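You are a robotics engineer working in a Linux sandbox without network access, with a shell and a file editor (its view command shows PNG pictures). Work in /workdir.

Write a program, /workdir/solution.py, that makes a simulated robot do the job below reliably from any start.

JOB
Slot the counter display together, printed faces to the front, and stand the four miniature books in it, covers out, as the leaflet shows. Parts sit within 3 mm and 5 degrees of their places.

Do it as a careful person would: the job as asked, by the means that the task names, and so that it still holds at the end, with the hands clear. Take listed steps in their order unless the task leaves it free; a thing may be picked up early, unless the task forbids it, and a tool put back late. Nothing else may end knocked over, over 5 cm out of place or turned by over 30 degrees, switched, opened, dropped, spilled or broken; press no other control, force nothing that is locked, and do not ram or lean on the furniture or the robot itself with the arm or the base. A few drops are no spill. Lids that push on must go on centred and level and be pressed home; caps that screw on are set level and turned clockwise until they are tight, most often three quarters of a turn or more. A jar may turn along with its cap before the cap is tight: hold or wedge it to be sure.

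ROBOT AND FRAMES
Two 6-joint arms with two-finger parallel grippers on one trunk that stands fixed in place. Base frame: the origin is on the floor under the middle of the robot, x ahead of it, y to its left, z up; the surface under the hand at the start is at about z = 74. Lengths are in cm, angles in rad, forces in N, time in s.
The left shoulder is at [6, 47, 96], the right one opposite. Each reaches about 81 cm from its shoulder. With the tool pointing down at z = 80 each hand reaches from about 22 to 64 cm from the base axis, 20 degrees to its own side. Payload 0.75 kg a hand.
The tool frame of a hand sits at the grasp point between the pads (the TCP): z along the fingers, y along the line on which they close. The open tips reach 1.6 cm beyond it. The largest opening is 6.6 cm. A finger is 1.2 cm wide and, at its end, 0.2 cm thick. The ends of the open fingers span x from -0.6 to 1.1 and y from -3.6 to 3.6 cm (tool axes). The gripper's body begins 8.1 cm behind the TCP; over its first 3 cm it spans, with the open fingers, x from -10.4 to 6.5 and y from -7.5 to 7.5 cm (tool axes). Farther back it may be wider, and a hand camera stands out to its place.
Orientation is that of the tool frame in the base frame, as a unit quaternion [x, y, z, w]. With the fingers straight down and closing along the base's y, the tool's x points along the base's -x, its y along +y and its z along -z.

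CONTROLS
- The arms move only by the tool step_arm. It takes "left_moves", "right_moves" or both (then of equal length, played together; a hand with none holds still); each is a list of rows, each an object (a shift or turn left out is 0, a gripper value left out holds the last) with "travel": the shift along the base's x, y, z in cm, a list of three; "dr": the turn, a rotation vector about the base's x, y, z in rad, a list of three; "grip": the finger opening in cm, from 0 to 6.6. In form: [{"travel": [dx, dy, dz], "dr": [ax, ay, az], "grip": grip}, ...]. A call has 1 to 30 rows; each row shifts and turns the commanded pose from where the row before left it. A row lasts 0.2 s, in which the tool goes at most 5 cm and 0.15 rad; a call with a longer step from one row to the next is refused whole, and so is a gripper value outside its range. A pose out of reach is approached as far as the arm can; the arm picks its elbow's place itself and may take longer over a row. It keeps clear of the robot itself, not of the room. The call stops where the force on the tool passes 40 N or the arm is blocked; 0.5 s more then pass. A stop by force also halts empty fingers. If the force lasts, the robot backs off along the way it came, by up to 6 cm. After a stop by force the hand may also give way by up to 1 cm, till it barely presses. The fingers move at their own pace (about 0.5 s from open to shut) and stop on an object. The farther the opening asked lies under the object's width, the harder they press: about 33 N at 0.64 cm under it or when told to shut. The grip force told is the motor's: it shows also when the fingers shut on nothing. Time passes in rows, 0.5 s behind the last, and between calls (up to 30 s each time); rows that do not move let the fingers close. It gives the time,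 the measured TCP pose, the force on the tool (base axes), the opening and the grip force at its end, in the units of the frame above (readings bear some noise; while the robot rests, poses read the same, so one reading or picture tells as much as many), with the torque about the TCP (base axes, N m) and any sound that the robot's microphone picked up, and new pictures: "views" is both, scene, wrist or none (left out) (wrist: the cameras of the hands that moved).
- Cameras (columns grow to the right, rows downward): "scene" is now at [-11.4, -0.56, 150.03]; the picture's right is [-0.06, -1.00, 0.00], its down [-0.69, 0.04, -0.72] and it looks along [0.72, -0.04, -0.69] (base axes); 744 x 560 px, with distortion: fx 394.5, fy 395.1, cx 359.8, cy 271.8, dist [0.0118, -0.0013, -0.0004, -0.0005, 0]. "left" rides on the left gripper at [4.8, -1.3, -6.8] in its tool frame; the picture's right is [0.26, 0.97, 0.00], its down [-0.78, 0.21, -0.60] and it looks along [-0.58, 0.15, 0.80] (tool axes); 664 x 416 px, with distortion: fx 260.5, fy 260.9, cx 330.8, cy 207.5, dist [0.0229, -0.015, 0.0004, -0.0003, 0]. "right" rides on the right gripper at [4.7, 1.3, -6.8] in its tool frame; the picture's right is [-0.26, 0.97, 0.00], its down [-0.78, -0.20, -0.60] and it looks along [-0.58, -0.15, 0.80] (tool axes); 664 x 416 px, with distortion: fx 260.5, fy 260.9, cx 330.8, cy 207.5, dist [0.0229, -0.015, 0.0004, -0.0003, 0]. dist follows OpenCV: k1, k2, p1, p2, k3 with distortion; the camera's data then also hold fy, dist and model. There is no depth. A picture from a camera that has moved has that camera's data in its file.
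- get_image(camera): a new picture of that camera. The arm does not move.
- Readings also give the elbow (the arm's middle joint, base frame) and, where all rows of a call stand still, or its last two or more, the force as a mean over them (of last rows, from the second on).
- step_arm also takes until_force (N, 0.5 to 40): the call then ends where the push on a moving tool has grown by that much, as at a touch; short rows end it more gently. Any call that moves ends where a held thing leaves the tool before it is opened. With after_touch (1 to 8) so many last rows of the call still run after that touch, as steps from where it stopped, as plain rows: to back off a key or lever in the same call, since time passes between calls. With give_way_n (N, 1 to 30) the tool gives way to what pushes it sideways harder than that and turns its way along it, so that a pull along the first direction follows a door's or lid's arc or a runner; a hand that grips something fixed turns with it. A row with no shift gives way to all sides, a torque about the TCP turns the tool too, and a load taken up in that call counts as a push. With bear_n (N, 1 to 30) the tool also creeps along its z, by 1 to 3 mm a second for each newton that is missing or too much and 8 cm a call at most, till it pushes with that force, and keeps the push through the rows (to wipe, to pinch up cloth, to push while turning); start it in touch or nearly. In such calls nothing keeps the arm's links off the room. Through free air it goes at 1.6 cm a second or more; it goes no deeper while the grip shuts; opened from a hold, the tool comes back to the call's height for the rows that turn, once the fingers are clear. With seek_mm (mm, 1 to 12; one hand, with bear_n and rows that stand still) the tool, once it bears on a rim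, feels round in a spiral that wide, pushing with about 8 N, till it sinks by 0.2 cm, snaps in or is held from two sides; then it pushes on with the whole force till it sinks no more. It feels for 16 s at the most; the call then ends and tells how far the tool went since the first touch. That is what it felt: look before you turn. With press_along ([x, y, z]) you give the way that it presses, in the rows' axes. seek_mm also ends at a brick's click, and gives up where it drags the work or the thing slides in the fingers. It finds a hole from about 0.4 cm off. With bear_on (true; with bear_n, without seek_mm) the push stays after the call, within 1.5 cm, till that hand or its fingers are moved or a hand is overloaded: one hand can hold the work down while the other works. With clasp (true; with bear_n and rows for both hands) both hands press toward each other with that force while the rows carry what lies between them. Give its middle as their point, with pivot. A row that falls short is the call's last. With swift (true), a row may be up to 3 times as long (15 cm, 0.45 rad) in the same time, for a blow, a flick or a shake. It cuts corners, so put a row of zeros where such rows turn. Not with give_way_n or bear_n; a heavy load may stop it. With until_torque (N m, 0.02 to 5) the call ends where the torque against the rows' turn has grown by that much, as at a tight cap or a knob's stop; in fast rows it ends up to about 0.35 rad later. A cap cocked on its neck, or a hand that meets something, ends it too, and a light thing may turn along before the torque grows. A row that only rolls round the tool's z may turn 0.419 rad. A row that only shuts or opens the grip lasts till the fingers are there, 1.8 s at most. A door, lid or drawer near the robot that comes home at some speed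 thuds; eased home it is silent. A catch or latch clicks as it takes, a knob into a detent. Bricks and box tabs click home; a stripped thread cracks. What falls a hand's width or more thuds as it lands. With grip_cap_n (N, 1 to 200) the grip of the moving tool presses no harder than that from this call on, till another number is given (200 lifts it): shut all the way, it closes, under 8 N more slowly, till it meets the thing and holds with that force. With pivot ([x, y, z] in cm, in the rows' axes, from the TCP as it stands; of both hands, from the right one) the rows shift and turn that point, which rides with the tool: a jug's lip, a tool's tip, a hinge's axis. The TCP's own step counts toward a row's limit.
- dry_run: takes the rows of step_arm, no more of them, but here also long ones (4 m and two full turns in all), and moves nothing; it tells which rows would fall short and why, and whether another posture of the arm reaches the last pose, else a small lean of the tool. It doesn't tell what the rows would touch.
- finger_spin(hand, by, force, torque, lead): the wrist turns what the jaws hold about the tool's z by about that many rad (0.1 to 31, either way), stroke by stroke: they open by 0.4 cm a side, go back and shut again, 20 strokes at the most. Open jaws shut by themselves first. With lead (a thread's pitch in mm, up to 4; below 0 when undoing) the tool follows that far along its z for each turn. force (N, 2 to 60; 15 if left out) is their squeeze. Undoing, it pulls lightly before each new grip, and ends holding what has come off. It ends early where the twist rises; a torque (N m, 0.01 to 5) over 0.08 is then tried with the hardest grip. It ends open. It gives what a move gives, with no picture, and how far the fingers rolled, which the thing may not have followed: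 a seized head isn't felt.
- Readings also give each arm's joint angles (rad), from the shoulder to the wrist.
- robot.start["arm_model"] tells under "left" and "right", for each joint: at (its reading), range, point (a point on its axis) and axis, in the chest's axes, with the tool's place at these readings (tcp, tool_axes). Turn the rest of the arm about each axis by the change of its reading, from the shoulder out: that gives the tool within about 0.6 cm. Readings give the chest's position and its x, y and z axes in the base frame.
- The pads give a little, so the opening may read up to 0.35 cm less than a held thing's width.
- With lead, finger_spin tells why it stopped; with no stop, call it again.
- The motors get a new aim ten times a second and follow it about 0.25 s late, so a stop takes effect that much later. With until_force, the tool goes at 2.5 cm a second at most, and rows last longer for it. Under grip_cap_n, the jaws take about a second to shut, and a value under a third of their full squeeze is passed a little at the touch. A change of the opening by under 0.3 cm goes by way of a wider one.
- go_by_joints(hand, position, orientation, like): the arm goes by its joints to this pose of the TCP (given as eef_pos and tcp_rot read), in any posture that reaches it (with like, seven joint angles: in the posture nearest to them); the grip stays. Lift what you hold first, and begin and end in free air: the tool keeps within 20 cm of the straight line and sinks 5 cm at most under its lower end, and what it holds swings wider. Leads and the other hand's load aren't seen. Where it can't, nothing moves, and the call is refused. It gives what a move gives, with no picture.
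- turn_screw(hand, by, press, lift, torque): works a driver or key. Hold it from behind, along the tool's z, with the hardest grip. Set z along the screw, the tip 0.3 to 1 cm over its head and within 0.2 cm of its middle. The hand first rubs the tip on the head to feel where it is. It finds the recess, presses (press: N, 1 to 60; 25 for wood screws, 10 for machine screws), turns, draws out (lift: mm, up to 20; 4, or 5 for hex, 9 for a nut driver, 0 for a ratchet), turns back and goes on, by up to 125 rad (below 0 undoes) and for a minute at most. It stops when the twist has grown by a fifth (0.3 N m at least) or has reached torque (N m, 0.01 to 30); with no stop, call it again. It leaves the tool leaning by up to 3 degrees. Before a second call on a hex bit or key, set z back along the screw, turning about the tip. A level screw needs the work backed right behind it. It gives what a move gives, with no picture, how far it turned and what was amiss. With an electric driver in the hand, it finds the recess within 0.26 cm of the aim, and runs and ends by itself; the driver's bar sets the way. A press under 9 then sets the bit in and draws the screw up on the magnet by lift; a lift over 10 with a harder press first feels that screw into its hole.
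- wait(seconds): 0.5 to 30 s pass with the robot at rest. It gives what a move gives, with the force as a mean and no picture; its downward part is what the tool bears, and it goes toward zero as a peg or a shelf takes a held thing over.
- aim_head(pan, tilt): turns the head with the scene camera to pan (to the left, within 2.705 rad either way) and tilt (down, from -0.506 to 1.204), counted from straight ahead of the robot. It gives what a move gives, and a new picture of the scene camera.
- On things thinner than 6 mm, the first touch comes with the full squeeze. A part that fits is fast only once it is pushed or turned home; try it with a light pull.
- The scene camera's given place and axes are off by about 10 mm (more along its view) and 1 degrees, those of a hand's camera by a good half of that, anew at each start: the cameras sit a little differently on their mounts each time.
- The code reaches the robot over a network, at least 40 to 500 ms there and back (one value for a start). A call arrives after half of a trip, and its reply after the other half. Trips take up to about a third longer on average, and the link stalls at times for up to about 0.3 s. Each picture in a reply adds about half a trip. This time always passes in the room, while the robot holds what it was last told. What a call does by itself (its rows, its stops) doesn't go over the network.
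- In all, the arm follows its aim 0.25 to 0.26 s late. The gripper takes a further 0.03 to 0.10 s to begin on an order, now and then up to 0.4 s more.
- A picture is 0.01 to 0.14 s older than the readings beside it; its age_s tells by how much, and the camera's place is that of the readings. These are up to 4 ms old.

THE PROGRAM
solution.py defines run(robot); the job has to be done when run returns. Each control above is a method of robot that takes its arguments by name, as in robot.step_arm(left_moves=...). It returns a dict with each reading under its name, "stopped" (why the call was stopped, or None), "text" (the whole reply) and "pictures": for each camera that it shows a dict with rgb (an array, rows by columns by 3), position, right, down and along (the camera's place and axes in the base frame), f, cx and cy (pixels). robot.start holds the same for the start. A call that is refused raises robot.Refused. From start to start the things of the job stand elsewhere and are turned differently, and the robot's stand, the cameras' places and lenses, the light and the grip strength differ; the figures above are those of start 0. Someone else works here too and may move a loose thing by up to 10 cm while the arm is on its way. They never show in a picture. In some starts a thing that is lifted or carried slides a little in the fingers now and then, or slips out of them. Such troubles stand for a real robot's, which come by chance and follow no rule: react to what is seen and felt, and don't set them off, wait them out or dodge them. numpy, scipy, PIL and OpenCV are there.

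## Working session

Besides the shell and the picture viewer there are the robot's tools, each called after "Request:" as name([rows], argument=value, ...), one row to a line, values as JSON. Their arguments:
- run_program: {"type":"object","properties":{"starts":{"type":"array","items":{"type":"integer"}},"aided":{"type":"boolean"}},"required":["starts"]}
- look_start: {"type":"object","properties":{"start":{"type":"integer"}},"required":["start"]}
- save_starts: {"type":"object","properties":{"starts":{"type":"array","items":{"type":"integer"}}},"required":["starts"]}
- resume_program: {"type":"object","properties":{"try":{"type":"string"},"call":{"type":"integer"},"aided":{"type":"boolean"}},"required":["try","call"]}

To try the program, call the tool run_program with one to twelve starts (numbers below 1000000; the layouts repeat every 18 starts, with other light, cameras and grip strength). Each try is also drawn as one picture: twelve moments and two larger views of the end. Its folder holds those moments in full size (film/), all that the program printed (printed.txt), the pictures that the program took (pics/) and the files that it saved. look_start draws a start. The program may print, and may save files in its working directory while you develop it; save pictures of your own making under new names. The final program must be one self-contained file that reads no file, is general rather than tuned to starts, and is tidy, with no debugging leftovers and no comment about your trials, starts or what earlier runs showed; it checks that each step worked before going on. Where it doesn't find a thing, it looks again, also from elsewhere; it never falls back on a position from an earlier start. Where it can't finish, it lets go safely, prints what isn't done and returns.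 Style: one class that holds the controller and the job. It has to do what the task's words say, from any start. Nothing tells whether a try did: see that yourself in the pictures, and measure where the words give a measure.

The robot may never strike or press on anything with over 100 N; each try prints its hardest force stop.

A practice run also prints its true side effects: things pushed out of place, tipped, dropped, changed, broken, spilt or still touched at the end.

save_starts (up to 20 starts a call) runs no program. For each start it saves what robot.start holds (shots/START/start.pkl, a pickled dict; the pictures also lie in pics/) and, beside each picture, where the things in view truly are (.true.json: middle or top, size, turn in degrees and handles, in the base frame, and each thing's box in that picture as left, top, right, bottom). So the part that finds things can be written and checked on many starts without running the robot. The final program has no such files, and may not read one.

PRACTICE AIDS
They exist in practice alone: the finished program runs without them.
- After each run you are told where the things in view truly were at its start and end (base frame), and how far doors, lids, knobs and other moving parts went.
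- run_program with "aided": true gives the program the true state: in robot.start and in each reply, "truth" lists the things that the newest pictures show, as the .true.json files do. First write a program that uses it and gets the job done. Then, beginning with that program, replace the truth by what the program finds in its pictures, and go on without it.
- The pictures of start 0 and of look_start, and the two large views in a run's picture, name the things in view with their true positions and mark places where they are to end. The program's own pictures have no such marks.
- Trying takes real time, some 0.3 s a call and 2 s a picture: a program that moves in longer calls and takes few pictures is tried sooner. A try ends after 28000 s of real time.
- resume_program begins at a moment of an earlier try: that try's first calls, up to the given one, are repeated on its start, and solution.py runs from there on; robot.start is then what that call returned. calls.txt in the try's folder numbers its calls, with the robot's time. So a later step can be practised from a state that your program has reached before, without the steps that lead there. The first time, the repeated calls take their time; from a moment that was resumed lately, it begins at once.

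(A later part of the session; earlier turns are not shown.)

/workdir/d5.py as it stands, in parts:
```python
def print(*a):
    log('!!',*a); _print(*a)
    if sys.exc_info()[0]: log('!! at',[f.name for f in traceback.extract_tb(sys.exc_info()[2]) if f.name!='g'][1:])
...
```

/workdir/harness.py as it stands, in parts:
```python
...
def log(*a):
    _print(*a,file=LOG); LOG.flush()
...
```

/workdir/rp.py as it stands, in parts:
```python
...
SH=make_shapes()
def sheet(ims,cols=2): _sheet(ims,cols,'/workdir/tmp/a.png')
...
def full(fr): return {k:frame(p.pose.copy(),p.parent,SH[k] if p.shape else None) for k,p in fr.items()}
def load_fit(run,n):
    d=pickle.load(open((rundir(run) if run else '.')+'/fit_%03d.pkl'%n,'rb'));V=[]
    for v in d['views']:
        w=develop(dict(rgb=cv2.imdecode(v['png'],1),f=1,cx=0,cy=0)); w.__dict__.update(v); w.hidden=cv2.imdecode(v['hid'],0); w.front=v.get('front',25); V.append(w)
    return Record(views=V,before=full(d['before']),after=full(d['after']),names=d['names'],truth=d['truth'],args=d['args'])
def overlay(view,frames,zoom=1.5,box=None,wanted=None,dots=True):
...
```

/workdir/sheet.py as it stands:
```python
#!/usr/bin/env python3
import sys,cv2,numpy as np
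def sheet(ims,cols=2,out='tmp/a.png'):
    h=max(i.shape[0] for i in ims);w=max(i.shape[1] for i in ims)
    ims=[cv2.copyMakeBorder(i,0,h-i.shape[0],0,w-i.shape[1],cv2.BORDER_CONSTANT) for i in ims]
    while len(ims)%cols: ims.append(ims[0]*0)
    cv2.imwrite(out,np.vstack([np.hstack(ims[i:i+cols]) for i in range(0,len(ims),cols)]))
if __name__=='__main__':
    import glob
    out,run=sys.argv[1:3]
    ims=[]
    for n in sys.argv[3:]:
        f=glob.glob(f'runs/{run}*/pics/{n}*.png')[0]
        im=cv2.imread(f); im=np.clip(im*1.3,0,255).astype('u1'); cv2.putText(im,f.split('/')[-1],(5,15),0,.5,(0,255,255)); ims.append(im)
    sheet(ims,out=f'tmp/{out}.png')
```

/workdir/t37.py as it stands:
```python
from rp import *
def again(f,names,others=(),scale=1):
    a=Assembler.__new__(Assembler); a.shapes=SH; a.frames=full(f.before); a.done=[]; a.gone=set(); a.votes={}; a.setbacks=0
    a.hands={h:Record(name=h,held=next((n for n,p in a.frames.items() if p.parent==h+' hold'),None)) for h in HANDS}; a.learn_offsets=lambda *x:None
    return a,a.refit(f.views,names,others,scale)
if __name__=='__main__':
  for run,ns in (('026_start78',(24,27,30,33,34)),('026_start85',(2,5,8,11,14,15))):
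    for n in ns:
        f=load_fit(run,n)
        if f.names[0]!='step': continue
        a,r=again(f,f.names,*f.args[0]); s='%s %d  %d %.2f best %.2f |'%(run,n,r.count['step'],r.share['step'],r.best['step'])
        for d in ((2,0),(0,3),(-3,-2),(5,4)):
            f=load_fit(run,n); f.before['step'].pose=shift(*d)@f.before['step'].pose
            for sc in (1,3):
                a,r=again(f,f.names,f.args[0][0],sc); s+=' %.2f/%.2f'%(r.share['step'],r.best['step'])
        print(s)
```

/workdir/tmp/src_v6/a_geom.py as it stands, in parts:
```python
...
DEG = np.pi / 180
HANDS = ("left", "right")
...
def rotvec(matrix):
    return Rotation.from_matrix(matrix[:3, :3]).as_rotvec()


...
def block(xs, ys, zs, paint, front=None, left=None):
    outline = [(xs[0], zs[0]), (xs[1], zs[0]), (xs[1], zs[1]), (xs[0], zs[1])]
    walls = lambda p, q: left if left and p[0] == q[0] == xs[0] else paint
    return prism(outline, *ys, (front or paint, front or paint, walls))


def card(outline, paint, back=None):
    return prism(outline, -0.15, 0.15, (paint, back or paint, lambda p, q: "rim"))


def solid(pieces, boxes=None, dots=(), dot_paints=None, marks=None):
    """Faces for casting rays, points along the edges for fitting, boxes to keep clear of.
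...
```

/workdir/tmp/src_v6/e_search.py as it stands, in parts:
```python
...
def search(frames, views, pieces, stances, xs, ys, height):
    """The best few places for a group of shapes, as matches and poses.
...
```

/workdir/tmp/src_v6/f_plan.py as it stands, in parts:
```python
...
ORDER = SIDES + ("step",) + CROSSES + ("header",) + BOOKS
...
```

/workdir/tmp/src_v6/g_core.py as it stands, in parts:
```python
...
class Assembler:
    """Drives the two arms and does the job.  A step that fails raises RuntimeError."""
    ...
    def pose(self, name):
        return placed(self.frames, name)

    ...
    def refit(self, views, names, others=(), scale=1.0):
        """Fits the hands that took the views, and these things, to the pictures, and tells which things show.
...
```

```bash
cd /workdir; ./sm 027
```

```text
== runs/027_start31
put-step left side@177(.02) right side@231(.01) step@324(.09) back@423(.01) middle@517(.01) lip@608(.00) header@762(.04) red@854(.14) yellow@919(.05) green@982(.26) green@1025(.05) blue@1087(.03) left side [-.11 0 .] right side [-.03 -.02 .] step [-.02 0 .] back [-.1 -.02 .] middle [-.01 -.06 .] lip [.09 -.06 -.] header [.04 0 .] red [-.04 -.22 -.] yaw 1 green [.04 -.06 -.] yaw 1 yellow [-.04 -.13 -.] blue [-.02 -.06 -.] 
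  The display is assembled and the books are in it. 

== runs/027_start64
left side@138(.03) right side@206(.03) step@294(.08) back@387(.05) middle@492(.00) lip@573(.01) 
  Trouble: the header does not go in 
  at [assemble, fit_in, fit_in, thread] header@831(.19) red@918(.25) red@978(.04) yellow@1051(.09) green@1122(.18) green@1157(.06) blue@1215(.07) left side [0 .05 .] right side [.05 .04 .] step [-.02 .16 .] yaw -180 back [-.09 .03 .] middle [-.03 -.01 .] lip [-.03 0 -.] header [-.31 .05 .] red [-.06 .2 -.] yaw 1 green [.01 .13 -.] yellow [.07 .04 -.] blue [-.17 .05 -.] yaw 1 
  The display is assembled and the books are in it. 

== runs/027_start83
left side@132(.02) right side@279(.05) step@381(.10) back@512(.09) middle@608(.00) lip@699(.00) header@780(.04) 
  Trouble: the left arm was stopped: stopped in row 6 (left hand): the held thing left the tool; the commanded pose is now the measured one 
  at [assemble, fit_in, fit_in, fetch, take, take, slide, slide, play, send] red@938(.11) yellow@1008(.10) green@1074(.05) blue@1149(.14) left side [.09 .03 .] right side [.05 .01 .] step [-.1 .08 .] yaw -179 back [-.01 .06 .] middle [.03 .08 .] lip [-.04 .05 -.] header [.07 .01 .] red [-.09 .13 -.] yaw 1 green [-.03 -.03 -.] yellow [-.05 .08 -.] blue [0 -.08 -.] yaw 1 
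  The display is assembled and the books are in it. 

== runs/027_start84
left side@158(.03) right side@217(.03) step@294(.11) back@383(.04) middle@478(.01) lip@561(.01) header@654(.01) red@729(.10) yellow@790(.04) green@843(.07) blue@914(.05) left side [.01 .12 .] right side [. .11 .] step [-.13 .08 .] back [-.08 .06 .] middle [-.09 .04 .] lip [-.01 -.03 -.] header [-.08 .06 .] red [.06 -.03 -.] yaw 1 green [-.06 .03 -.] yaw 1 yellow [-.01 .02 -.] yaw 1 blue [-.04 .04 -.] yaw 1 
  The display is assembled and the books are in it. 

== runs/027_start86
left side@174(.03) right side@231(.00) step@314(.04) back@453(.04) middle@545(.00) lip@638(.00) header@722(.03) red@815(.16) yellow@887(.14) green@945(.11) blue@1000(.05) left side [-.08 .02 .] right side [-.06 -.06 .] step [.22 -.03 .] yaw -180 back [.05 -.09 .] middle [.02 -.01 .] lip [.02 -.07 -.] header [.05 -.09 .] red [-.04 -.25 -.] yaw 2 green [-.08 -.2 -.] yellow [.13 -.02 -.] blue [0 -.15 -.] 
  The display is assembled and the books are in it. 

== runs/027_start91
left side@184(.02) right side@240(.01) 
  Trouble: the step is not where it was 
  at [assemble, fit_in, fit_in, lower, line_up, line_up, expect] 
  Trouble: the step is not where it was 
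  at [assemble, fit_in, fit_in, lower, line_up, line_up, expect] 
  Trouble: the step is not where it was 
  at [assemble, fit_in, fit_in, lower, line_up, line_up, expect] 
  Trouble: the step is not where it was 
  at [assemble, fit_in, fit_in, lower, push, push, expect] 
  Trouble: the step is not where it was 
  at [assemble, fit_in, fit_in, lower, push, push, expect] 
  Trouble: the step is not where it was 
  at [assemble, fit_in, fit_in, lower, push, push, expect] 
  Trouble: the step is not where it was 
  at [assemble, fit_in, fit_in, lower, push, push, expect] left side [0 -.11 .] right side [.03 -.25 .] tilt 2 
  Not in place: step, back, middle, lip, header, red, green, yellow, blue 

== runs/027_start93
put-step left side@171(.01) right side@255(.06) step@336(.13) back@488(.06) middle@580(.00) lip@667(.00) header@862(.01) yellow@953(.07) green@1027(.10) blue@1089(.05) put-red red@1202(.14) left side [-.01 .02 .] right side [.01 -.02 .] step [-.05 .08 .] yaw -179 back [-.02 .03 .] middle [.04 -.06 .] lip [.03 .03 -.] header [-.02 .03 .] red [. .12 -.] yaw 1 green [.13 .01 -.] yellow [-.03 .02 -.] yaw 1 blue [.07 .05 -.] 
  The display is assembled and the books are in it. 

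== runs/027_start94

  Trouble: the plinth is not where it was 
  at [assemble, set_plinth, set_plinth, drag, drag, reach, expect] left side@192(.03) right side@268(.01) 
  Trouble: the step is not where it was 
  at [assemble, fit_in, fit_in, fetch, expect] 
  Trouble: the step is not where it was 
  at [assemble, fit_in, fit_in, fetch, expect] 
  Trouble: the step is not where it was 
  at [assemble, fit_in, fit_in, fetch, expect] step@423(.09) back@547(.03) middle@636(.03) lip@730(.03) 
  Trouble: the header does not go in 
  at [assemble, fit_in, fit_in, thread] 
  Trouble: the header does not go in 
  at [assemble, fit_in, fit_in, thread] header@1157(.01) red@1243(.17) yellow@1314(.07) green@1386(.13) blue@1473(.04) left side [.05 -.02 .] right side [-.05 .02 .] step [-.08 .16 .] back [. .01 .] middle [0 -.01 .] lip [-.01 -.03 -.] header [. .01 .] red [-.08 -.07 -.] green [-.09 .17 -.] yellow [-.06 -.07 -.] blue [-.13 .09 -.] yaw 1 
  The display is assembled and the books are in it. 

== runs/027_start96
left side@117(.02) right side@168(.01) step@235(.09) back@330(.04) middle@416(.00) lip@498(.00) header@582(.05) red@656(.14) yellow@710(.12) green@766(.15) blue@820(.10) left side [.03 .02 .] yaw -1 right side [-.11 .04 .] yaw -1 step [.06 -.06 .] back [.04 0 .] middle [-.01 -.06 .] lip [-.05 -.08 -.] header [-.02 -.08 .] red [-.14 -.02 -.] green [-.08 -.23 -.] yellow [-.12 -.07 -.] blue [-.08 -.14 -.] 
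  The display is assembled and the books are in it. 

== runs/027_start97
put-step left side@272(.04) right side@329(.00) step@398(.12) back@480(.04) middle@566(.00) lip@644(.00) header@816(.02) red@906(.05) yellow@964(.13) green@1025(.16) blue@1096(.10) left side [-.04 .03 .] right side [-.05 .02 .] step [-.13 .08 .] back [-.08 .06 .] middle [-.09 .04 .] lip [-.09 .02 -.] header [-.05 -.08 .] red [-.03 .02 -.] yaw 1 green [-.07 -.19 -.] yaw 1 yellow [-.15 -.02 -.] blue [-.18 0 -.] 
  The display is assembled and the books are in it. 

== runs/027_start98
put-step left side@182(.03) right side@254(.03) step@364(.15) back@502(.05) middle@598(.00) lip@691(.02) 
  Trouble: the header does not go in 
  at [assemble, fit_in, fit_in, thread] header@1066(.02) red@1141(.08) yellow@1230(.06) blue@1306(.07) green@1372(.08) left side [-.01 -.01 -.] right side [-.04 -.07 -.] step [.06 .03 .] back [.05 .03 -.] middle [.08 .02 -.] lip [.09 .06 -.] header [-.01 -.06 .] red [.09 -.09 -.] yaw 2 green [-.07 -.02 -.] yaw 1 yellow [.03 -.11 -.] blue [-.04 -.1 -.] 
  The display is assembled and the books are in it. 

== runs/027_start99
left side@149(.02) right side@214(.00) step@308(.11) back@424(.04) middle@528(.02) lip@638(.00) 
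  Trouble: the header does not go in 
  at [assemble, fit_in, fit_in, thread] header@905(.01) red@985(.10) yellow@1061(.12) green@1132(.12) blue@1205(.15) left side [-.05 -.01 .] right side [-.09 -.03 .] step [.16 -.08 .] yaw -180 back [.02 -.08 .] middle [.07 -.06 .] lip [0 -.08 -.] header [-.03 -.16 .] tilt 1 red [.12 -.11 -.] yaw 1 green [-.12 .02 -.] yaw 1 yellow [-.07 -.14 -.] blue [-.22 -.06 -.] yaw 1 
  The display is assembled and the books are in it. 
```

```bash
cd /workdir; W=190 ./lg2 027_start64 "checkpoint lip" | sed -n '1,/checkpoint header/p' | grep -v "^\[.*\] [a-z ]* \[.*err" | cut -c1-190 | head -120
```

```text
[270 573s] == checkpoint lip
[271 579s] reckon left [. 0 -12. -2. 10. 1.]
[271 579s] TAKE header cost .7 tilt 20
[272 587s] reckon right [-1. 0 . 0 . -6.]
[274 587s] fit#60 right+scene header 163/0.81 moved [.02 -.13 0 -2.4 .02 .02] err [.15 .2 .04] -.1 1.4s
[275 592s] stroke r miss [.12 .08 -.06] rot [. .3 -.]
[277 592s] fit#61 right+scene header 181/0.71 moved [-.01 .04 0 -.09 0 .14] err [.2 .21 .03] .1 1.0s
[278 597s] THRUST r miss [-.05 .02 .22] rot [.3 0 .]
[279 598s] gap right .0 -> .17
[283 617s] reckon right [. 0 12. 0 -14. .]
[284 621s] reckon left [. 0 10. 0 -12. -2.]
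[286 621s] fit#62 left+right header 195/0.76 moved [-.01 .35 .19 2.79 .34 -.42] err [.08 .03 -.01] -.3 1.1s
[287 625s] stroke r miss [0 .09 -.16] rot [.2 -.1 -.5]
[288 627s] stroke r miss [.01 -.3 .24] rot [.2 .2 .4]
[289 630s] stroke r miss [.12 .04 -.42] rot [.3 -.3 .2]
[290 632s] stroke r miss [.02 -.07 -.06] rot [.1 0 .3]
[292 632s] fit#63 left+right header 197/0.72 moved [.03 .03 -.16 -.11 .3 .45] err [.08 -.04 -.07] .2 1.2s
[293 637s] stroke r miss [.16 -.03 .33] rot [-.3 0 -.1]
[294 640s] stroke r miss [-.04 -.04 .38] rot [-.4 .4 -.1]
[295 642s] stroke r miss [.03 -.01 .65] rot [-.4 .5 -.1]
[296 644s] stroke r miss [.06 -.12 -.04] rot [-.5 0 -.]
[298 644s] fit#64 left+right header 195/0.71 moved [-.05 -.02 .12 .02 .24 .18] err [.05 0 -.06] .6 1.3s
[298 644s] LINED header ends [.04 -.16 2.56] [.04 -.1 2.51] lean -.4 mid [.05 -.11 2.54] true [.03 -.16 2.6] yaw 0 tilt 2 Fz .1
[299 650s] THRUST r miss [-.1 -.21 .57] rot [-.7 .8 .2]
[300 653s] wiggle .25 [-.12 -.27 2.05] [-.12 -.18 1.76]
[301 656s] wiggle .35 [-.09 -.12 2.19] [-.09 -.1 1.84]
[303 656s] fit#65 left+right header 198/0.70 moved [.22 -.03 -.08 -.09 -1.43 .15] err [0 -.05 -.07] .6 1.5s
[303 656s] PUSHED to 1.40 header ends [.11 -.2 1.92] [.11 -.12 1.95] lean -.7 mid [.1 -.11 1.93] true [.03 -.16 2.] yaw 0 tilt 3 Fz 5.4
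[304 661s] stroke r miss [-.04 -.02 .31] rot [0 .4 .]
[305 663s] stroke r miss [.1 .07 -.04] rot [0 0 .]
[306 666s] stroke r miss [-.02 .02 .15] rot [-.2 .2 -.1]
[308 666s] fit#66 left+right header 197/0.71 moved [-.03 .01 .02 .3 -.01 -.34] err [.07 .02 .02] 1.0 3.8s
[308 666s] LINED header ends [-.01 .07 2.65] [-.01 -.03 2.59] lean .1 mid [.01 .01 2.62] true [0 -.03 2.6] yaw -1 tilt 2 Fz 1.0
[309 671s] THRUST r miss [-.25 -.14 .52] rot [-.3 1. -.4]
[310 675s] wiggle .25 [-.12 .05 2.06] [-.12 .01 1.78]
[311 678s] wiggle .35 [-.26 -.14 2.11] [-.26 -.17 1.71]
[313 678s] fit#67 left+right header 198/0.66 moved [.2 -.2 .1 -2.16 -1.59 .13] err [.01 .03 .01] .4 .7s
[313 678s] PUSHED to 1.40 header ends [-.06 -.37 2.] [-.06 -.32 2.02] lean -2.4 mid [-.07 -.18 2.01] true [-.11 -.2 2.] yaw 0 tilt 2 Fz 7.6
[314 682s] stroke r miss [.08 -.05 -.15] rot [-.1 .2 .]
[316 682s] fit#68 left+right header 196/0.70 moved [-.02 .17 .06 1.55 .22 -.12] err [-.06 .03 -.04] .2 1.2s
[316 682s] LINED header ends [.05 .08 2.42] [.05 .06 2.3] lean 1.6 mid [.08 -.04 2.36] true [0 -.03 2.4] yaw 0 tilt 0 Fz .9
[317 688s] THRUST r miss [-.17 -.21 .61] rot [-.4 .6 .1]
[318 691s] wiggle .25 [-.2 .08 2.2] [-.21 .04 1.89]
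[319 694s] wiggle .35 [-.23 .36 2.12] [-.24 .26 1.79]
[321 694s] fit#69 left+right header 201/0.78 moved [.1 .05 .01 1.34 -1.19 .13] err [.09 -.01 -.04] 1.0 .9s
[321 694s] PUSHED to 1.40 header ends [-.06 .03 1.98] [-.06 -.05 1.96] lean 1.4 mid [-.05 -.11 1.97] true [-.12 .16 2.] yaw -1 tilt 2 Fz 4.1
[322 698s] stroke r miss [.16 .02 -.31] rot [-.2 -.2 -.2]
[323 701s] stroke r miss [-.12 .04 .4] rot [-.2 .4 -.4]
[324 704s] stroke r miss [.02 -.03 -.06] rot [-.2 .3 -.4]
[325 706s] stroke r miss [-.13 -.04 .56] rot [-.1 .6 .1]
[327 706s] fit#70 left+right header 203/0.73 moved [.03 -.09 -.06 -.98 .02 .27] err [.01 .02 -.04] .8 1.1s
[328 710s] stroke r miss [-.05 -.2 -.18] rot [.1 .1 -.]
[329 713s] stroke r miss [-.02 .06 -.14] rot [.2 -.2 -.4]
[330 716s] stroke r miss [-.02 -.02 .02] rot [.3 -.1 -.1]
[332 716s] fit#71 left+right header 199/0.69 moved [0 .12 -.05 .49 -.07 -.37] err [.05 .06 .04] .9 2.7s
[333 720s] stroke r miss [.06 -.12 -.14] rot [-.1 .2 -.1]
[334 722s] stroke r miss [-.03 0 .14] rot [-.4 .2 -.3]
[336 722s] fit#72 left+right header 198/0.70 moved [-.03 -.03 .06 -.02 .09 -.] err [.09 .04 -.03] .1 2.9s
[336 722s] LINED header ends [-.04 -.09 2.71] [-.04 -.14 2.63] lean -.3 mid [-.01 -.09 2.67] true [-.05 -.11 2.7] yaw 0 tilt 3 Fz .7
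[337 728s] THRUST r miss [-.04 -.16 .63] rot [-.9 .8 -.1]
[338 731s] wiggle .25 [-.08 -.06 2.22] [-.08 -.04 1.93]
[339 734s] wiggle .35 [-.21 -.08 2.14] [-.21 -.07 1.78]
[341 734s] fit#73 left+right header 199/0.75 moved [.19 0 .02 -.07 -1.51 -.04] err [.03 .01 -.03] .3 1.4s
[341 734s] PUSHED to 1.40 header ends [-.04 -.12 1.96] [-.04 -.13 1.99] lean -.4 mid [-.05 -.1 1.97] true [-.14 -.06 2.] yaw 0 tilt 3 Fz 5.3
[342 739s] stroke r miss [.03 .02 -.11] rot [. -.4 -.4]
[344 739s] fit#74 left+right header 196/0.74 moved [-.02 -.07 .02 -.68 .03 .06] err [.03 .01 -.02] .1 1.2s
[344 739s] LINED header ends [.01 .02 2.34] [.01 -.03 2.42] lean -.7 mid [-.01 .04 2.38] true [-.09 .03 2.4] yaw 0 tilt 3 Fz 1.4
[345 744s] THRUST r miss [-.09 -.12 .66] rot [-.2 .7 .2]
[346 748s] wiggle .25 [-.22 -.08 2.24] [-.22 .06 1.92]
[347 751s] wiggle .35 [-.16 .01 2.17] [-.16 .09 1.89]
[349 751s] fit#75 left+right header 200/0.77 moved [.12 .04 -.04 .69 -1.03 .07] err [.05 .03 -.01] .6 1.0s
[349 751s] PUSHED to 1.40 header ends [. -.05 1.99] [. .02 1.98] lean .7 mid [. -.07 1.99] true [-.09 .03 2.] yaw 0 tilt 2 Fz 6.6
[350 755s] stroke r miss [.02 .05 -.23] rot [. -.3 -.6]
[351 758s] stroke r miss [-.15 .08 .24] rot [.3 0 -.2]
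[352 760s] stroke r miss [.11 -.13 -.17] rot [.4 -.3 -.1]
[353 763s] stroke r miss [.06 -.04 -.31] rot [-.1 -.4 -.1]
[355 763s] fit#76 left+right header 198/0.74 moved [.05 -.01 0 -.42 -.01 .18] err [0 .05 -.04] .5 1.1s
[355 763s] LINED header ends [.09 -.04 2.11] [.09 .02 2.22] lean -.5 mid [.06 .03 2.17] true [-.03 .11 2.2] yaw 0 tilt 3 Fz .6
[356 769s] THRUST r miss [-.14 -.25 .62] rot [-.3 .7 -.]
[357 772s] wiggle .25 [-.3 -.11 2.1] [-.3 -.06 1.77]
[358 776s] wiggle .35 [-.39 -.06 2.2] [-.39 -.07 1.79]
[360 776s] fit#77 left+right header 202/0.81 moved [.22 .02 -.02 .15 -1.56 .06] err [.05 .05 -.03] .4 1.0s
[360 776s] PUSHED to 1.40 header ends [-.18 -.01 1.97] [-.18 .01 1.96] lean .2 mid [-.18 -.01 1.97] true [-.22 -.01 2.] yaw 0 tilt 2 Fz 6.0
!! Trouble: the header does not go in
!! at ['assemble', 'fit_in', 'fit_in', 'thread']
[360 776s] RECOVER
[366 784s] fit#78 scene+left+right cross holder 455/0.62 moved [-.01 -.02 0 .01 0 -.21] err [-.06 .21 -.01] -.3 2.9s
[367 789s] reckon right [. 0 14. 0 -8. 9.]
[368 792s] reckon left [1. 0 8. 0 -4. .]
[370 792s] fit#79 left+right header 216/0.84 moved [-.05 -.11 -.25 .2 -.55 -.89] err [-.2 .06 -.08] -.1 1.7s
[371 796s] stroke r miss [.03 .01 .01] rot [.5 .1 -.1]
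[373 796s] fit#80 left+right header 219/0.81 moved [-.02 -.01 -.05 -.2 .05 -.02] err [-.19 .05 -.07] -.0 1.0s
[373 796s] LINED header ends [.03 -.01 2.45] [.03 -.02 2.41] lean .4 mid [.04 -.04 2.43] true [-.05 -.11 2.5] yaw 0 tilt 2 Fz .6
[374 802s] THRUST r miss [-.17 .01 .54] rot [.4 .7 .2]
[375 805s] wiggle .25 [-.38 -.04 2.13] [-.38 .05 1.78]
[376 808s] wiggle .35 [-.27 -.09 2.1] [-.27 0 1.76]
[378 808s] fit#81 left+right header 219/0.80 moved [.06 0 -.02 -.01 -.82 .15] err [-.23 .08 -.09] -.5 2.4s
[378 808s] PUSHED to 1.40 header ends [-.18 -.07 1.98] [-.18 .07 1.84] lean .3 mid [-.14 -.02 1.91] true [-.28 -.09 2.] yaw 1 tilt 2 Fz 2.7
[379 812s] stroke r miss [-.02 .02 .21] rot [.5 .1 .3]
[381 812s] fit#82 left+right header 220/0.82 moved [.1 .05 -.01 .11 -.09 -.22] err [-.23 -.01 -.13] -.8 3.1s
[381 812s] LINED header ends [0 -.05 2.68] [0 0 2.66] lean .8 mid [. -.08 2.67] true [-.11 -.2 2.8] yaw 1 tilt 1 Fz .6
[382 818s] THRUST r miss [-.26 .17 .37] rot [. .4 .]
[383 821s] wiggle .25 [-.07 .32 1.24] [-.07 .32 1.21]
[385 821s] fit#83 left+right header 189/0.80 moved [-.01 -.1 .06 -.36 -.19 -.05] err [-.2 .07 -.11] -.1 1.1s
[385 821s] PUSHED to 1.40 header ends [-.05 .2 1.28] [-.05 .17 1.3] lean -.1 mid [-.05 .2 1.29] true [-.12 .16 1.4] yaw 0 tilt 2 Fz -.5
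[386 826s] THRUST r miss [-.18 .08 .14] rot [-.5 .6 -.2]
[388 826s] fit#84 left+right header 182/0.79 moved [-.04 -.12 .08 -1. .26 .01] err [-.28 .13 -.06] -.1 1.4s
[388 826s] PUSHED to -.10 header ends [-.22 .02 .26] [-.23 -.01 .02] lean -1.6 mid [-.16 .12 .14] true [-.25 .13 .2] yaw 0 tilt 2 Fz 1.7
[390 829s] gap right 1.2 -> 1.2
[393 831s] fit#85 left+right header 184/0.67 moved [.02 .09 -.19 1.81 -.99 .15] err [-.28 .12 .] .2 1.8s
[393 831s] FREE fault .19 header ends [-.19 .01 -.01] [-.19 .02 .01] lean .1 mid [-.19 0 -.] true [-.31 .05 .] yaw 0 tilt 0 Fz -.6
[393 831s] == checkpoint header
```

```bash
cd /workdir; python3 rp.py 027_start64 74 75n
```

```text
(no output)
```

View /workdir/tmp/a.png

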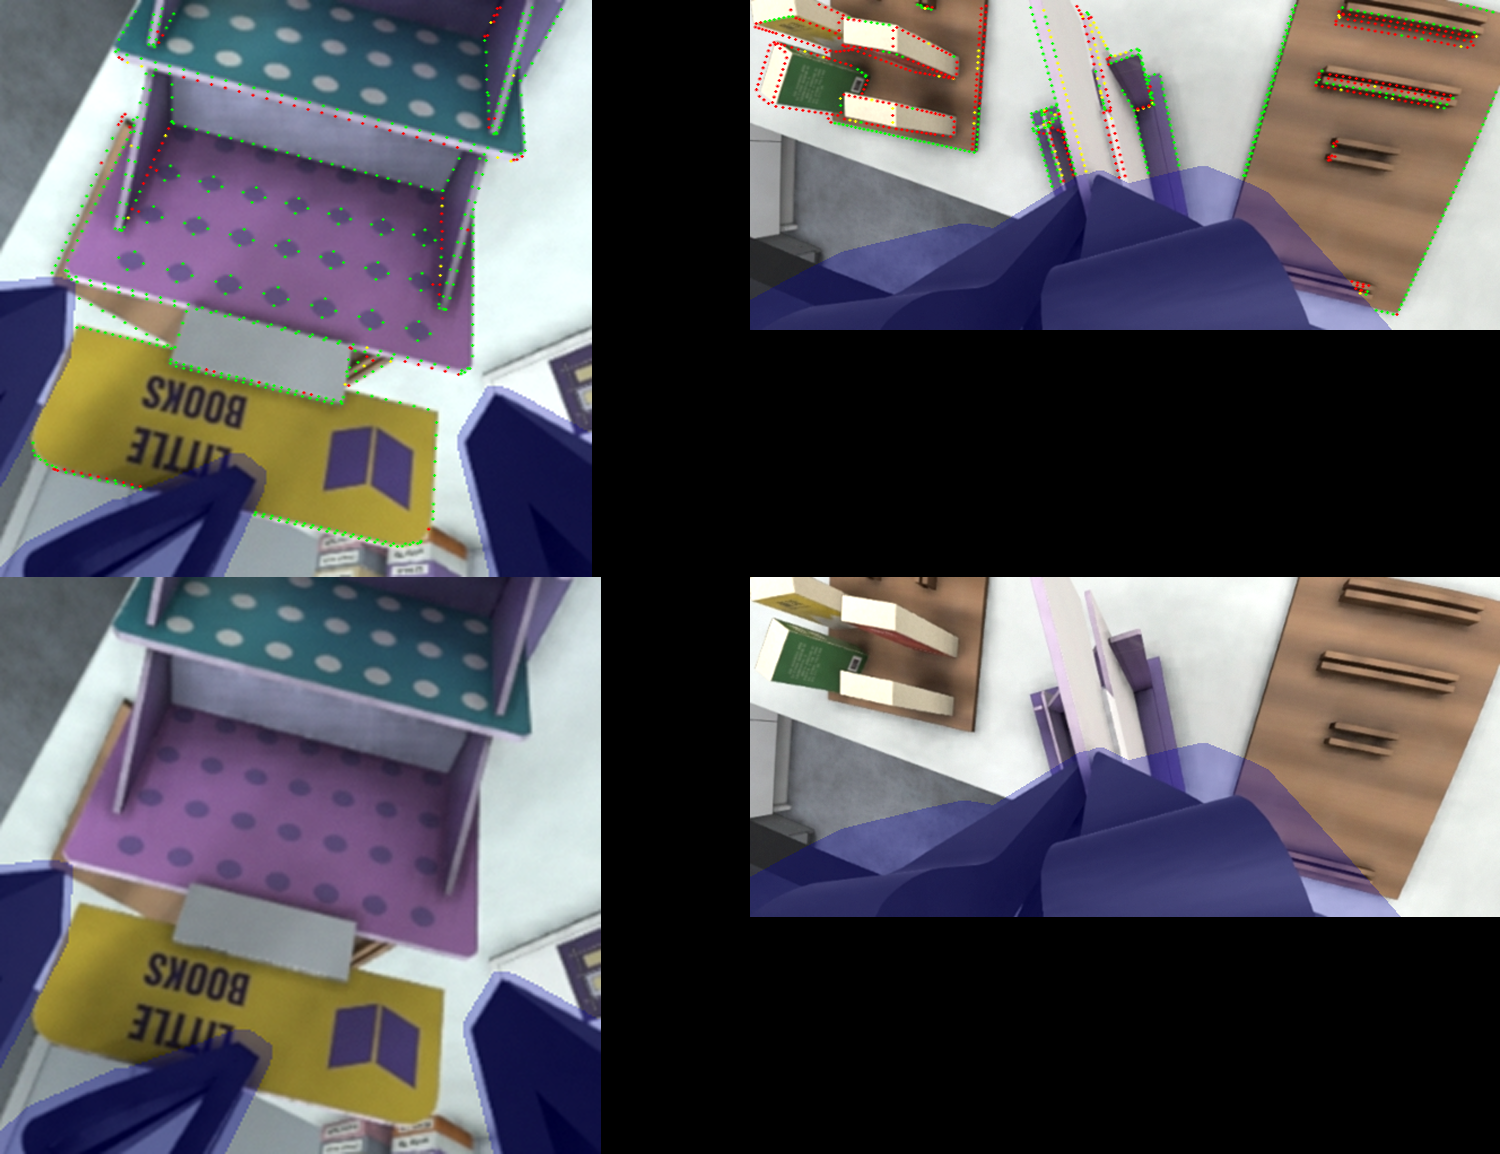

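```bash
cd /workdir; cat > t38.py <<'E'
import glob,re,sys
for run in sys.argv[1:]:
  for d in sorted(glob.glob('runs/%s_start*'%run)):
    L=open(d+'/log.txt').read().splitlines()
    s=''
    for n in ('left side','right side','step','back','middle','lip','header'):
        s+=' %s %d/%d'%(n[:5],sum(('PUSHED' in l and ' '+n+' ends' in l) for l in L),sum('LINED '+n in l for l in L))
    H=[l for l in L if 'LINED header' in l]
    T=[l for l in L if 'TAKE header' in l]
    print(d[5:],s,'|',T[0].split('header')[1] if T else '',' '.join('%s/%s'%(re.search(r'lean (\S+)',l)[1],(re.search(r'tilt (\S+)',l) or [0,'-'])[1]) for l in H[:7]))
E
python3 t38.py 024 026 027
```

```text
024_start50  left  2/1 right 0/0 step 0/0 back 0/0 middl 0/0 lip 0/0 heade 0/0 |  
024_start51  left  2/1 right 2/1 step 5/2 back 4/1 middl 5/1 lip 0/0 heade 0/0 |  
024_start52  left  2/1 right 3/2 step 2/2 back 9/3 middl 5/1 lip 3/1 heade 2/1 |  cost 0.7 tilt 10 -0.5/1
024_start53  left  2/1 right 2/1 step 2/1 back 4/1 middl 5/1 lip 3/1 heade 2/1 |  cost 0.7 tilt 10 -0.2/0
024_start54  left  2/1 right 2/1 step 3/1 back 4/1 middl 5/1 lip 3/1 heade 2/1 |  cost 0.7 tilt 10 -0.3/1
024_start55  left  2/1 right 2/1 step 1/1 back 4/1 middl 5/1 lip 3/1 heade 2/1 |  cost 1.0 tilt 20 -0.0/0
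024_start57  left  4/3 right 2/1 step 1/1 back 4/1 middl 5/1 lip 3/1 heade 2/1 |  cost 0.3 tilt 0 0.2/0
024_start58  left  2/1 right 2/1 step 1/1 back 6/3 middl 5/1 lip 3/1 heade 2/1 |  cost 0.3 tilt 0 -0.1/1
024_start60  left  3/2 right 3/2 step 0/0 back 0/0 middl 0/0 lip 0/0 heade 0/0 |  
024_start61  left  2/1 right 4/3 step 2/1 back 5/2 middl 5/1 lip 3/1 heade 3/2 |  cost 0.7 tilt 10 0.1/1 -0.2/1
024_start63  left  2/1 right 2/1 step 0/0 back 0/0 middl 0/0 lip 0/0 heade 0/0 |  
024_start67  left  2/1 right 2/1 step 3/1 back 7/4 middl 37/13 lip 0/0 heade 0/0 |  
026_start68  left  0/0 right 0/0 step 0/0 back 0/0 middl 0/0 lip 0/0 heade 0/0 |  
026_start69  left  2/1 right 2/1 step 2/1 back 5/2 middl 5/1 lip 3/1 heade 2/1 |  cost 0.6 tilt 0 0.3/0
026_start70  left  2/1 right 2/1 step 1/1 back 4/1 middl 5/1 lip 3/1 heade 2/1 |  cost 0.7 tilt 10 -0.0/0
026_start71  left  2/1 right 3/2 step 1/1 back 4/1 middl 5/1 lip 3/1 heade 2/1 |  cost 0.7 tilt 10 -0.0/1
026_start73  left  2/1 right 2/1 step 1/1 back 5/2 middl 5/1 lip 3/1 heade 2/1 |  cost 0.7 tilt 20 0.1/1
026_start76  left  6/5 right 2/1 step 2/1 back 4/1 middl 5/1 lip 3/1 heade 2/1 |  cost 0.3 tilt 0 0.0/1
026_start78  left  2/1 right 2/1 step 2/1 back 4/1 middl 5/1 lip 3/1 heade 2/1 |  cost 0.3 tilt 0 0.1/0
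026_start79  left  2/1 right 2/1 step 4/2 back 4/1 middl 5/1 lip 0/0 heade 0/0 |  
026_start80  left  2/1 right 2/1 step 1/1 back 8/5 middl 5/1 lip 3/1 heade 2/1 |  cost 0.6 tilt 0 -0.3/0
026_start81  left  2/1 right 2/1 step 1/1 back 5/2 middl 5/1 lip 3/1 heade 2/1 |  cost 0.7 tilt 10 -0.1/1
026_start82  left  2/1 right 2/1 step 1/1 back 4/1 middl 5/1 lip 3/1 heade 2/1 |  cost 0.7 tilt 10 -0.3/1
026_start85  left  2/1 right 2/1 step 1/1 back 4/1 middl 5/1 lip 3/1 heade 2/1 |  cost 1.3 tilt 30 -0.6/1
027_start31  left  2/1 right 2/1 step 1/1 back 4/1 middl 5/1 lip 3/1 heade 4/3 |  cost 0.7 tilt 20 0.5/2 -0.2/3 0.3/2
027_start64  left  2/1 right 2/1 step 1/1 back 4/1 middl 5/1 lip 3/1 heade 9/8 |  cost 0.7 tilt 20 -0.4/2 0.1/2 1.6/0 -0.3/3 -0.7/3 -0.5/3 0.4/2
027_start83  left  2/1 right 6/5 step 2/1 back 5/2 middl 5/1 lip 3/1 heade 2/1 |  cost 0.3 tilt 10 -0.4/1
027_start84  left  2/1 right 2/1 step 1/1 back 4/1 middl 5/1 lip 3/1 heade 2/1 |  cost 0.0 tilt 0 0.2/3
027_start86  left  2/1 right 2/1 step 1/1 back 6/3 middl 5/1 lip 3/1 heade 2/1 |  cost 0.7 tilt 20 0.9/2
027_start91  left  2/1 right 2/1 step 1/4 back 0/0 middl 0/0 lip 0/0 heade 0/0 |  
027_start93  left  2/1 right 3/2 step 1/1 back 6/3 middl 5/1 lip 3/1 heade 7/6 |  cost 0.0 tilt 0 -0.1/3 -0.3/2 -0.5/2 -0.1/2 0.2/2 0.8/1
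027_start94  left  2/1 right 3/2 step 2/1 back 5/2 middl 5/1 lip 3/1 heade 14/13 |  cost 0.0 tilt 0 0.1/2 -0.2/3 0.3/2 -0.8/3 -0.8/2 -0.3/2 -0.0/3
027_start96  left  2/1 right 2/1 step 1/1 back 4/1 middl 5/1 lip 3/1 heade 2/1 |  cost 0.3 tilt 0 -0.0/3
027_start97  left  6/5 right 2/1 step 1/1 back 4/1 middl 5/1 lip 3/1 heade 6/5 |  cost 0.0 tilt 0 -0.5/2 -0.7/1 -0.2/1 -0.4/1 -0.3/1
027_start98  left  2/1 right 2/1 step 2/1 back 5/2 middl 5/1 lip 3/1 heade 11/10 |  cost 0.3 tilt 10 -0.3/3 1.3/1 1.1/1 1.6/1 1.4/1 -0.7/3 -0.1/2
027_start99  left  2/1 right 2/1 step 2/1 back 4/1 middl 5/1 lip 3/1 heade 8/7 |  cost 0.0 tilt 0 0.2/2 1.1/0 0.6/1 1.4/0 -0.1/2 0.2/2 0.2/1
```

```bash
cd /workdir; cat > t39.py <<'E'
from rp import *
ims=[]
for a in sys.argv[1:]:
    run,n=a.split(':'); f=load_fit(run,int(n)); v=f.views[1]
    box=(230,0,440,210)
    ims+=[overlay(v,f.after,2.3,box,['header'],False),overlay(v,f.before,2.3,box,['header']),overlay(v,f.after,2.3,box,['header'])]
sheet(ims,3)
E
grep -m1 -A8 "TAKE header" runs/027_start94/log.txt | cut -c1-150; for r in 027_start94 027_start96 026_start70; do grep "left+right header" runs/$r/log.txt | head -3| cut -c1-170; done
```

```text
[310 737s] TAKE header cost 0.0 tilt 0
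[312 750s]    reckon right [  0.   0.  14.  -4. -10.   0.]
[314 750s]   fit#79 right+scene header 185/0.74 moved [ 0.02 -0.17  0.01 -1.47  0.01  0.56] err [ 0.18 -0.47  0.06] -0.5 1.0s
[315 755s]    stroke r miss [-0.03  0.22 -0.34] rot [-0.6 -0.2  0.1]
[317 755s]   fit#80 right+scene header 188/0.73 cross holder 537/0.46 moved [-0.01  0.02  0.   -0.08  0.   -0.05] err [ 0.21 -0.46  0.06] -0.5 2.5s
[318 760s]    stroke r miss [ 0.01  0.09 -0.08] rot [ 0.1 -0.3  0.2]
[319 764s]    THRUST r miss [0.09 0.07 0.04] rot [-0.  -0.3  0.1]
[320 765s]   gap right 0.0 -> 0.18
[325 787s]    reckon left [0. 0. 0. 0. 2. 0.]
[327 787s]   fit#81 left+right header 194/0.65 moved [-0.12  0.29  0.06  2.02  0.51  0.14] err [ 0.23 -0.42  0.04] 0.6 1.0s
[333 800s]   fit#82 left+right header 193/0.68 moved [ 0.12  0.02 -0.04  0.26  0.22  0.3 ] err [ 0.22 -0.51 -0.05] 0.5 1.0s
[338 814s]   fit#83 left+right header 182/0.69 moved [ 0.24  0.06  0.03  0.22 -2.64  0.26] err [ 0.27 -0.5  -0.01] 0.1 3.3s
[267 550s]   fit#60 left+right header 204/0.80 moved [-0.03  0.22 -0.51  3.58  1.37  0.41] err [ 0.38 -0.66 -0.09] 0.1 1.4s
[273 561s]   fit#61 left+right header 206/0.74 moved [ 0.03  0.07 -0.   -0.03 -0.09  0.01] err [ 0.37 -0.7  -0.03] 0.6 2.1s
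[278 572s]   fit#62 left+right header 200/0.82 moved [ 0.05  0.    0.01 -0.12 -1.16  0.07] err [ 0.41 -0.68 -0.03] 0.7 1.7s
[264 552s]   fit#63 left+right header 229/0.69 moved [ 0.19 -0.07 -0.05  0.6   0.25 -0.15] err [ 0.13 -0.06 -0.01] 1.0 2.2s
[268 559s]   fit#64 left+right header 225/0.75 moved [-0.02 -0.01 -0.    0.06  0.19  0.07] err [ 0.23 -0.1   0.01] 0.5 1.5s
[271 564s]   fit#65 left+right header 221/0.73 moved [ 0.01  0.01 -0.05 -0.14 -0.14 -0.04] err [ 0.17 -0.08 -0.01] 0.5 0.9s
```

```bash
cd /workdir; python3 t39.py 027_start94:81 027_start96:60 026_start70:63
```

```text
(no output)
```

View /workdir/tmp/a.png

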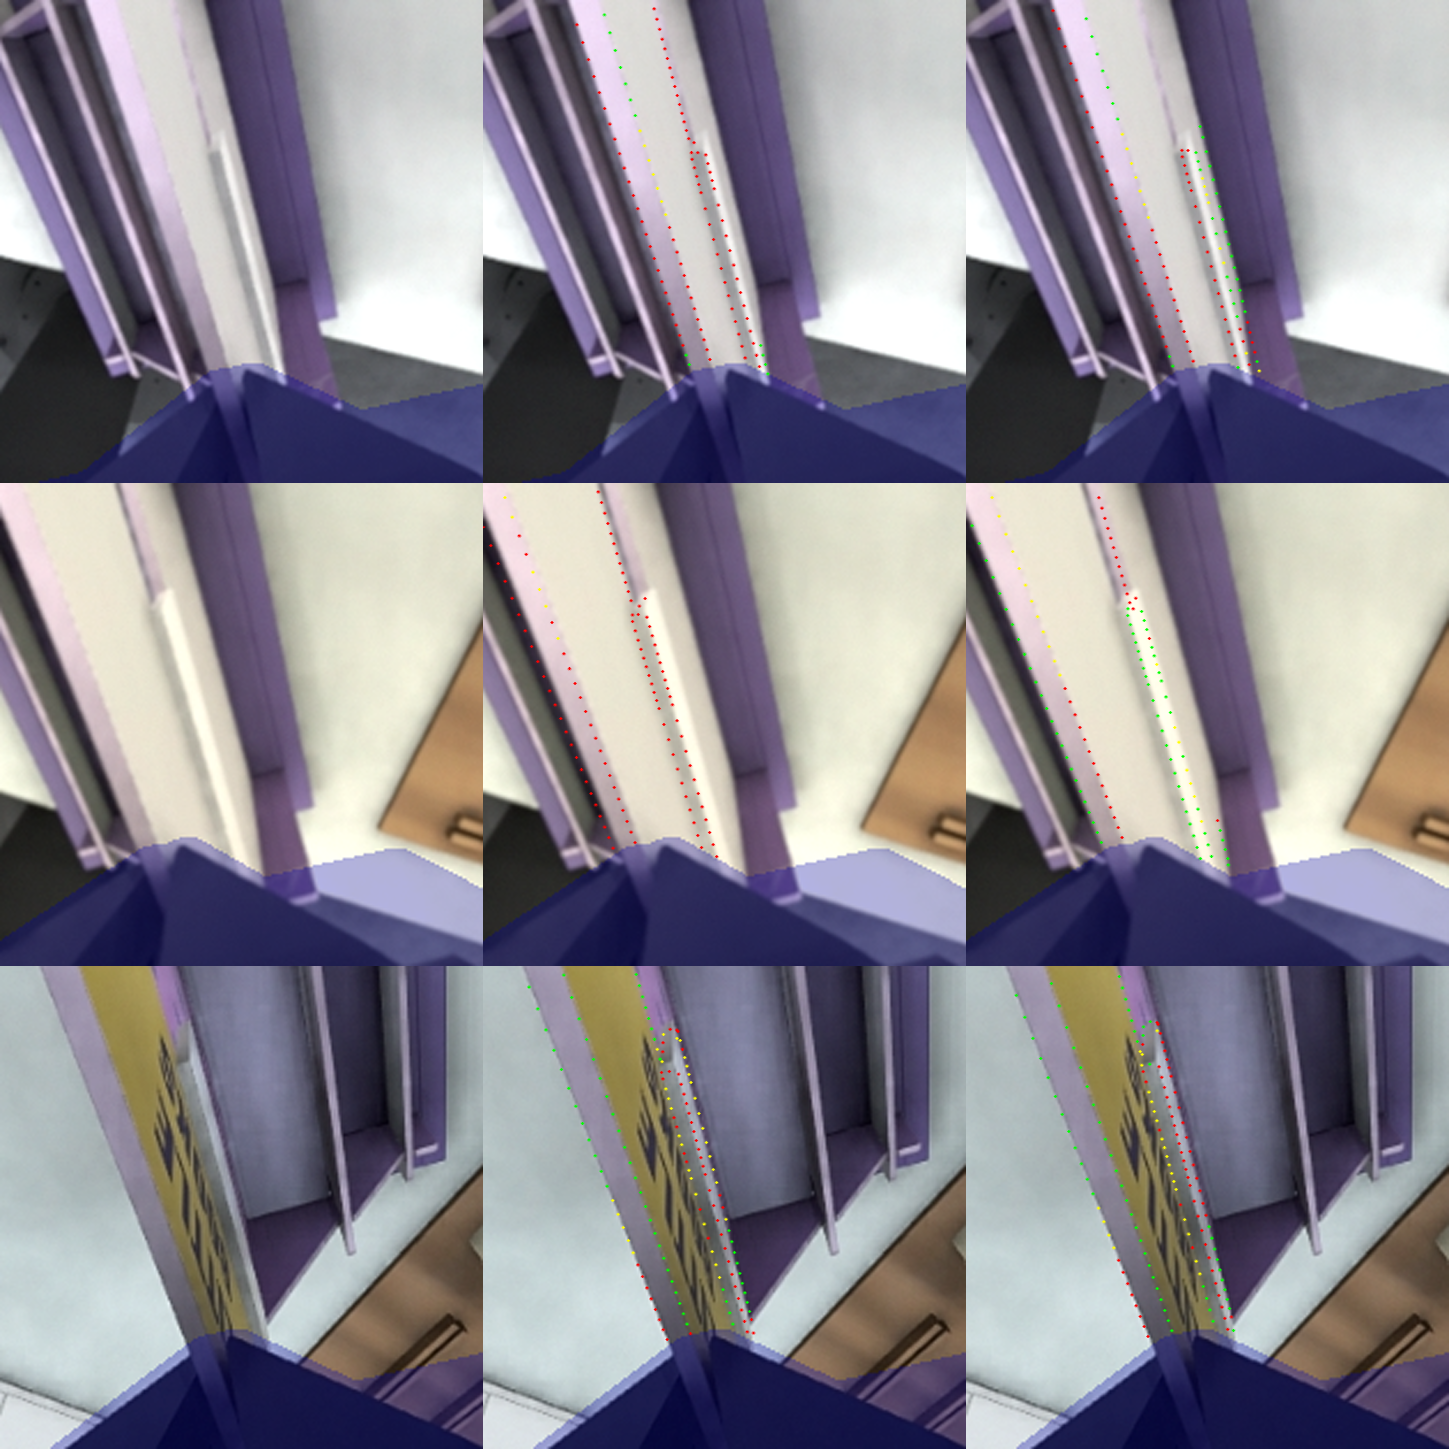

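```bash
cd /workdir; cat > t40.py <<'E'
from t37 import *
import re
sign = [(-7.5, 2), (7.5, 2), (7.5, 6.8), (7.15, 7.65), (6.3, 8), (-6.3, 8), (-7.15, 7.65), (-7.5, 6.8)]
A=SH['header']
B=solid([card(sign, "gold", "plain"),block((-3.5, 3.5), (-0.45, -0.18), (0, 2.8), "clip"),(block((-3.5, 3.5), (0.18, 0.45), (0, 2.8), "clip")[0],[])])
for d in sorted(glob.glob('/workdir/runs/027_start*'))+sorted(glob.glob('/workdir/runs/026_start7*')):
    L=open(d+'/log.txt').read(); ns=re.findall(r'fit#(\d+) left\+right header',L)
    if not ns: continue
    s=d[-11:]
    for shape in (A,B):
        SH['header']=shape; prev=None; s+=' |'
        for n in ns[:3]:
            f=load_fit(d.split('/')[-1],int(n))
            if f.before['header'].parent!='right hold': continue
            if prev is not None: f.before['right hold'].pose=prev
            a=Assembler.__new__(Assembler); a.shapes=SH; a.frames=full(f.before); a.done=list(ORDER[:6]); a.gone=set(); a.votes={}; a.setbacks=0
            a.hands={h:Record(name=h,held=next((n for n,p in a.frames.items() if p.parent==h+' hold'),None)) for h in HANDS}; a.learn_offsets=lambda *x:None
            r=a.refit(f.views,f.names,*f.args[0]); prev=a.frames['right hold'].pose
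            t=[t for t in f.truth if t['name']=='header sign'][0]; p=a.pose('header')
            s+='  hold %4.1f tilt %.1f/%d'%(rotvec(prev)[0]/DEG,np.arccos(p[2,2])/DEG,t['tilt'])
    print(s)
E
python3 t40.py
```

```text
027_start31 |  hold -1.9 tilt 2.9/0  hold -2.2 tilt 0.5/2  hold -1.8 tilt 0.5/2 |  hold -0.2 tilt 0.8/0  hold -0.1 tilt 1.8/2  hold  0.0 tilt 1.9/2
027_start64 |  hold -2.0 tilt 2.6/1  hold -1.7 tilt 0.3/2  hold -1.7 tilt 0.4/2 |  hold  0.1 tilt 0.8/1  hold  0.0 tilt 2.0/2  hold  0.1 tilt 2.6/2
027_start83 |  hold -1.1 tilt 1.7/0  hold -0.3 tilt 0.7/1  hold -1.3 tilt 1.6/0 |  hold -0.6 tilt 1.2/0  hold -1.6 tilt 0.7/1  hold -0.5 tilt 0.7/0
027_start84 |  hold -0.6 tilt 1.9/2  hold -1.2 tilt 1.5/1  hold -2.3 tilt 1.8/2 |  hold -0.5 tilt 1.9/2  hold -0.3 tilt 0.4/1  hold -0.5 tilt 0.9/2
027_start86 |  hold -1.2 tilt 3.0/2  hold -2.3 tilt 0.9/2  hold -2.0 tilt 0.2/2 |  hold -0.8 tilt 2.7/2  hold -0.1 tilt 1.7/2  hold -0.6 tilt 2.0/2
027_start93 |  hold -2.2 tilt 3.2/1  hold -1.9 tilt 0.3/3  hold -1.2 tilt 0.8/3 |  hold -0.2 tilt 1.4/1  hold  0.2 tilt 2.3/3  hold -0.8 tilt 1.2/3
027_start94 |  hold -1.7 tilt 2.2/0  hold -1.9 tilt 0.3/2  hold -1.8 tilt 1.3/3 |  hold -1.0 tilt 1.4/0  hold -0.3 tilt 1.8/2  hold -0.5 tilt 2.4/3
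027_start96 |  hold -2.6 tilt 4.7/2  hold -2.6 tilt 0.3/3  hold -2.5 tilt 0.6/3 |  hold -1.2 tilt 3.0/2  hold -0.9 tilt 1.9/3  hold -1.0 tilt 2.0/3
027_start97 |  hold -1.3 tilt 2.2/0  hold -1.6 tilt 1.3/2  hold -1.0 tilt 0.5/2 |  hold -0.8 tilt 1.6/0  hold -1.0 tilt 0.3/2  hold -0.6 tilt 1.1/2
027_start98 |  hold -2.5 tilt 2.3/1  hold -2.2 tilt 0.6/3  hold -1.3 tilt 1.3/3 |  hold -0.6 tilt 0.4/1  hold -0.8 tilt 1.9/3  hold -0.3 tilt 2.3/3
027_start99 |  hold -0.9 tilt 1.9/0  hold -1.1 tilt 0.3/2  hold -0.8 tilt 0.9/2 |  hold -0.6 tilt 1.4/0  hold -0.3 tilt 0.8/2  hold -0.7 tilt 1.0/2
026_start70 |  hold  0.3 tilt 0.8/1  hold  0.3 tilt 0.2/0  hold  0.3 tilt 0.2/0 |  hold  0.3 tilt 0.8/1  hold  0.3 tilt 0.2/0  hold  0.3 tilt 0.2/0
026_start71 |  hold  0.3 tilt 1.1/1  hold  0.3 tilt 0.1/1  hold  0.3 tilt 0.6/1 |  hold  0.3 tilt 1.1/1  hold  0.3 tilt 0.1/1  hold  0.3 tilt 0.6/1
026_start73 |  hold -0.3 tilt 1.3/1  hold -0.6 tilt 0.1/1  hold -0.6 tilt 0.3/1 |  hold -0.0 tilt 1.2/1  hold  0.1 tilt 0.6/1  hold -0.1 tilt 0.7/1
026_start76 |  hold  0.1 tilt 0.7/1  hold  0.0 tilt 0.2/1  hold -0.0 tilt 0.5/1 |  hold  0.1 tilt 0.7/1  hold  0.0 tilt 0.2/1  hold -0.0 tilt 0.5/1
026_start78 |  hold  0.3 tilt 0.7/0  hold -0.1 tilt 0.3/0  hold  0.1 tilt 0.8/0 |  hold  0.3 tilt 0.7/0  hold -0.1 tilt 0.3/0  hold  0.1 tilt 0.8/0
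```

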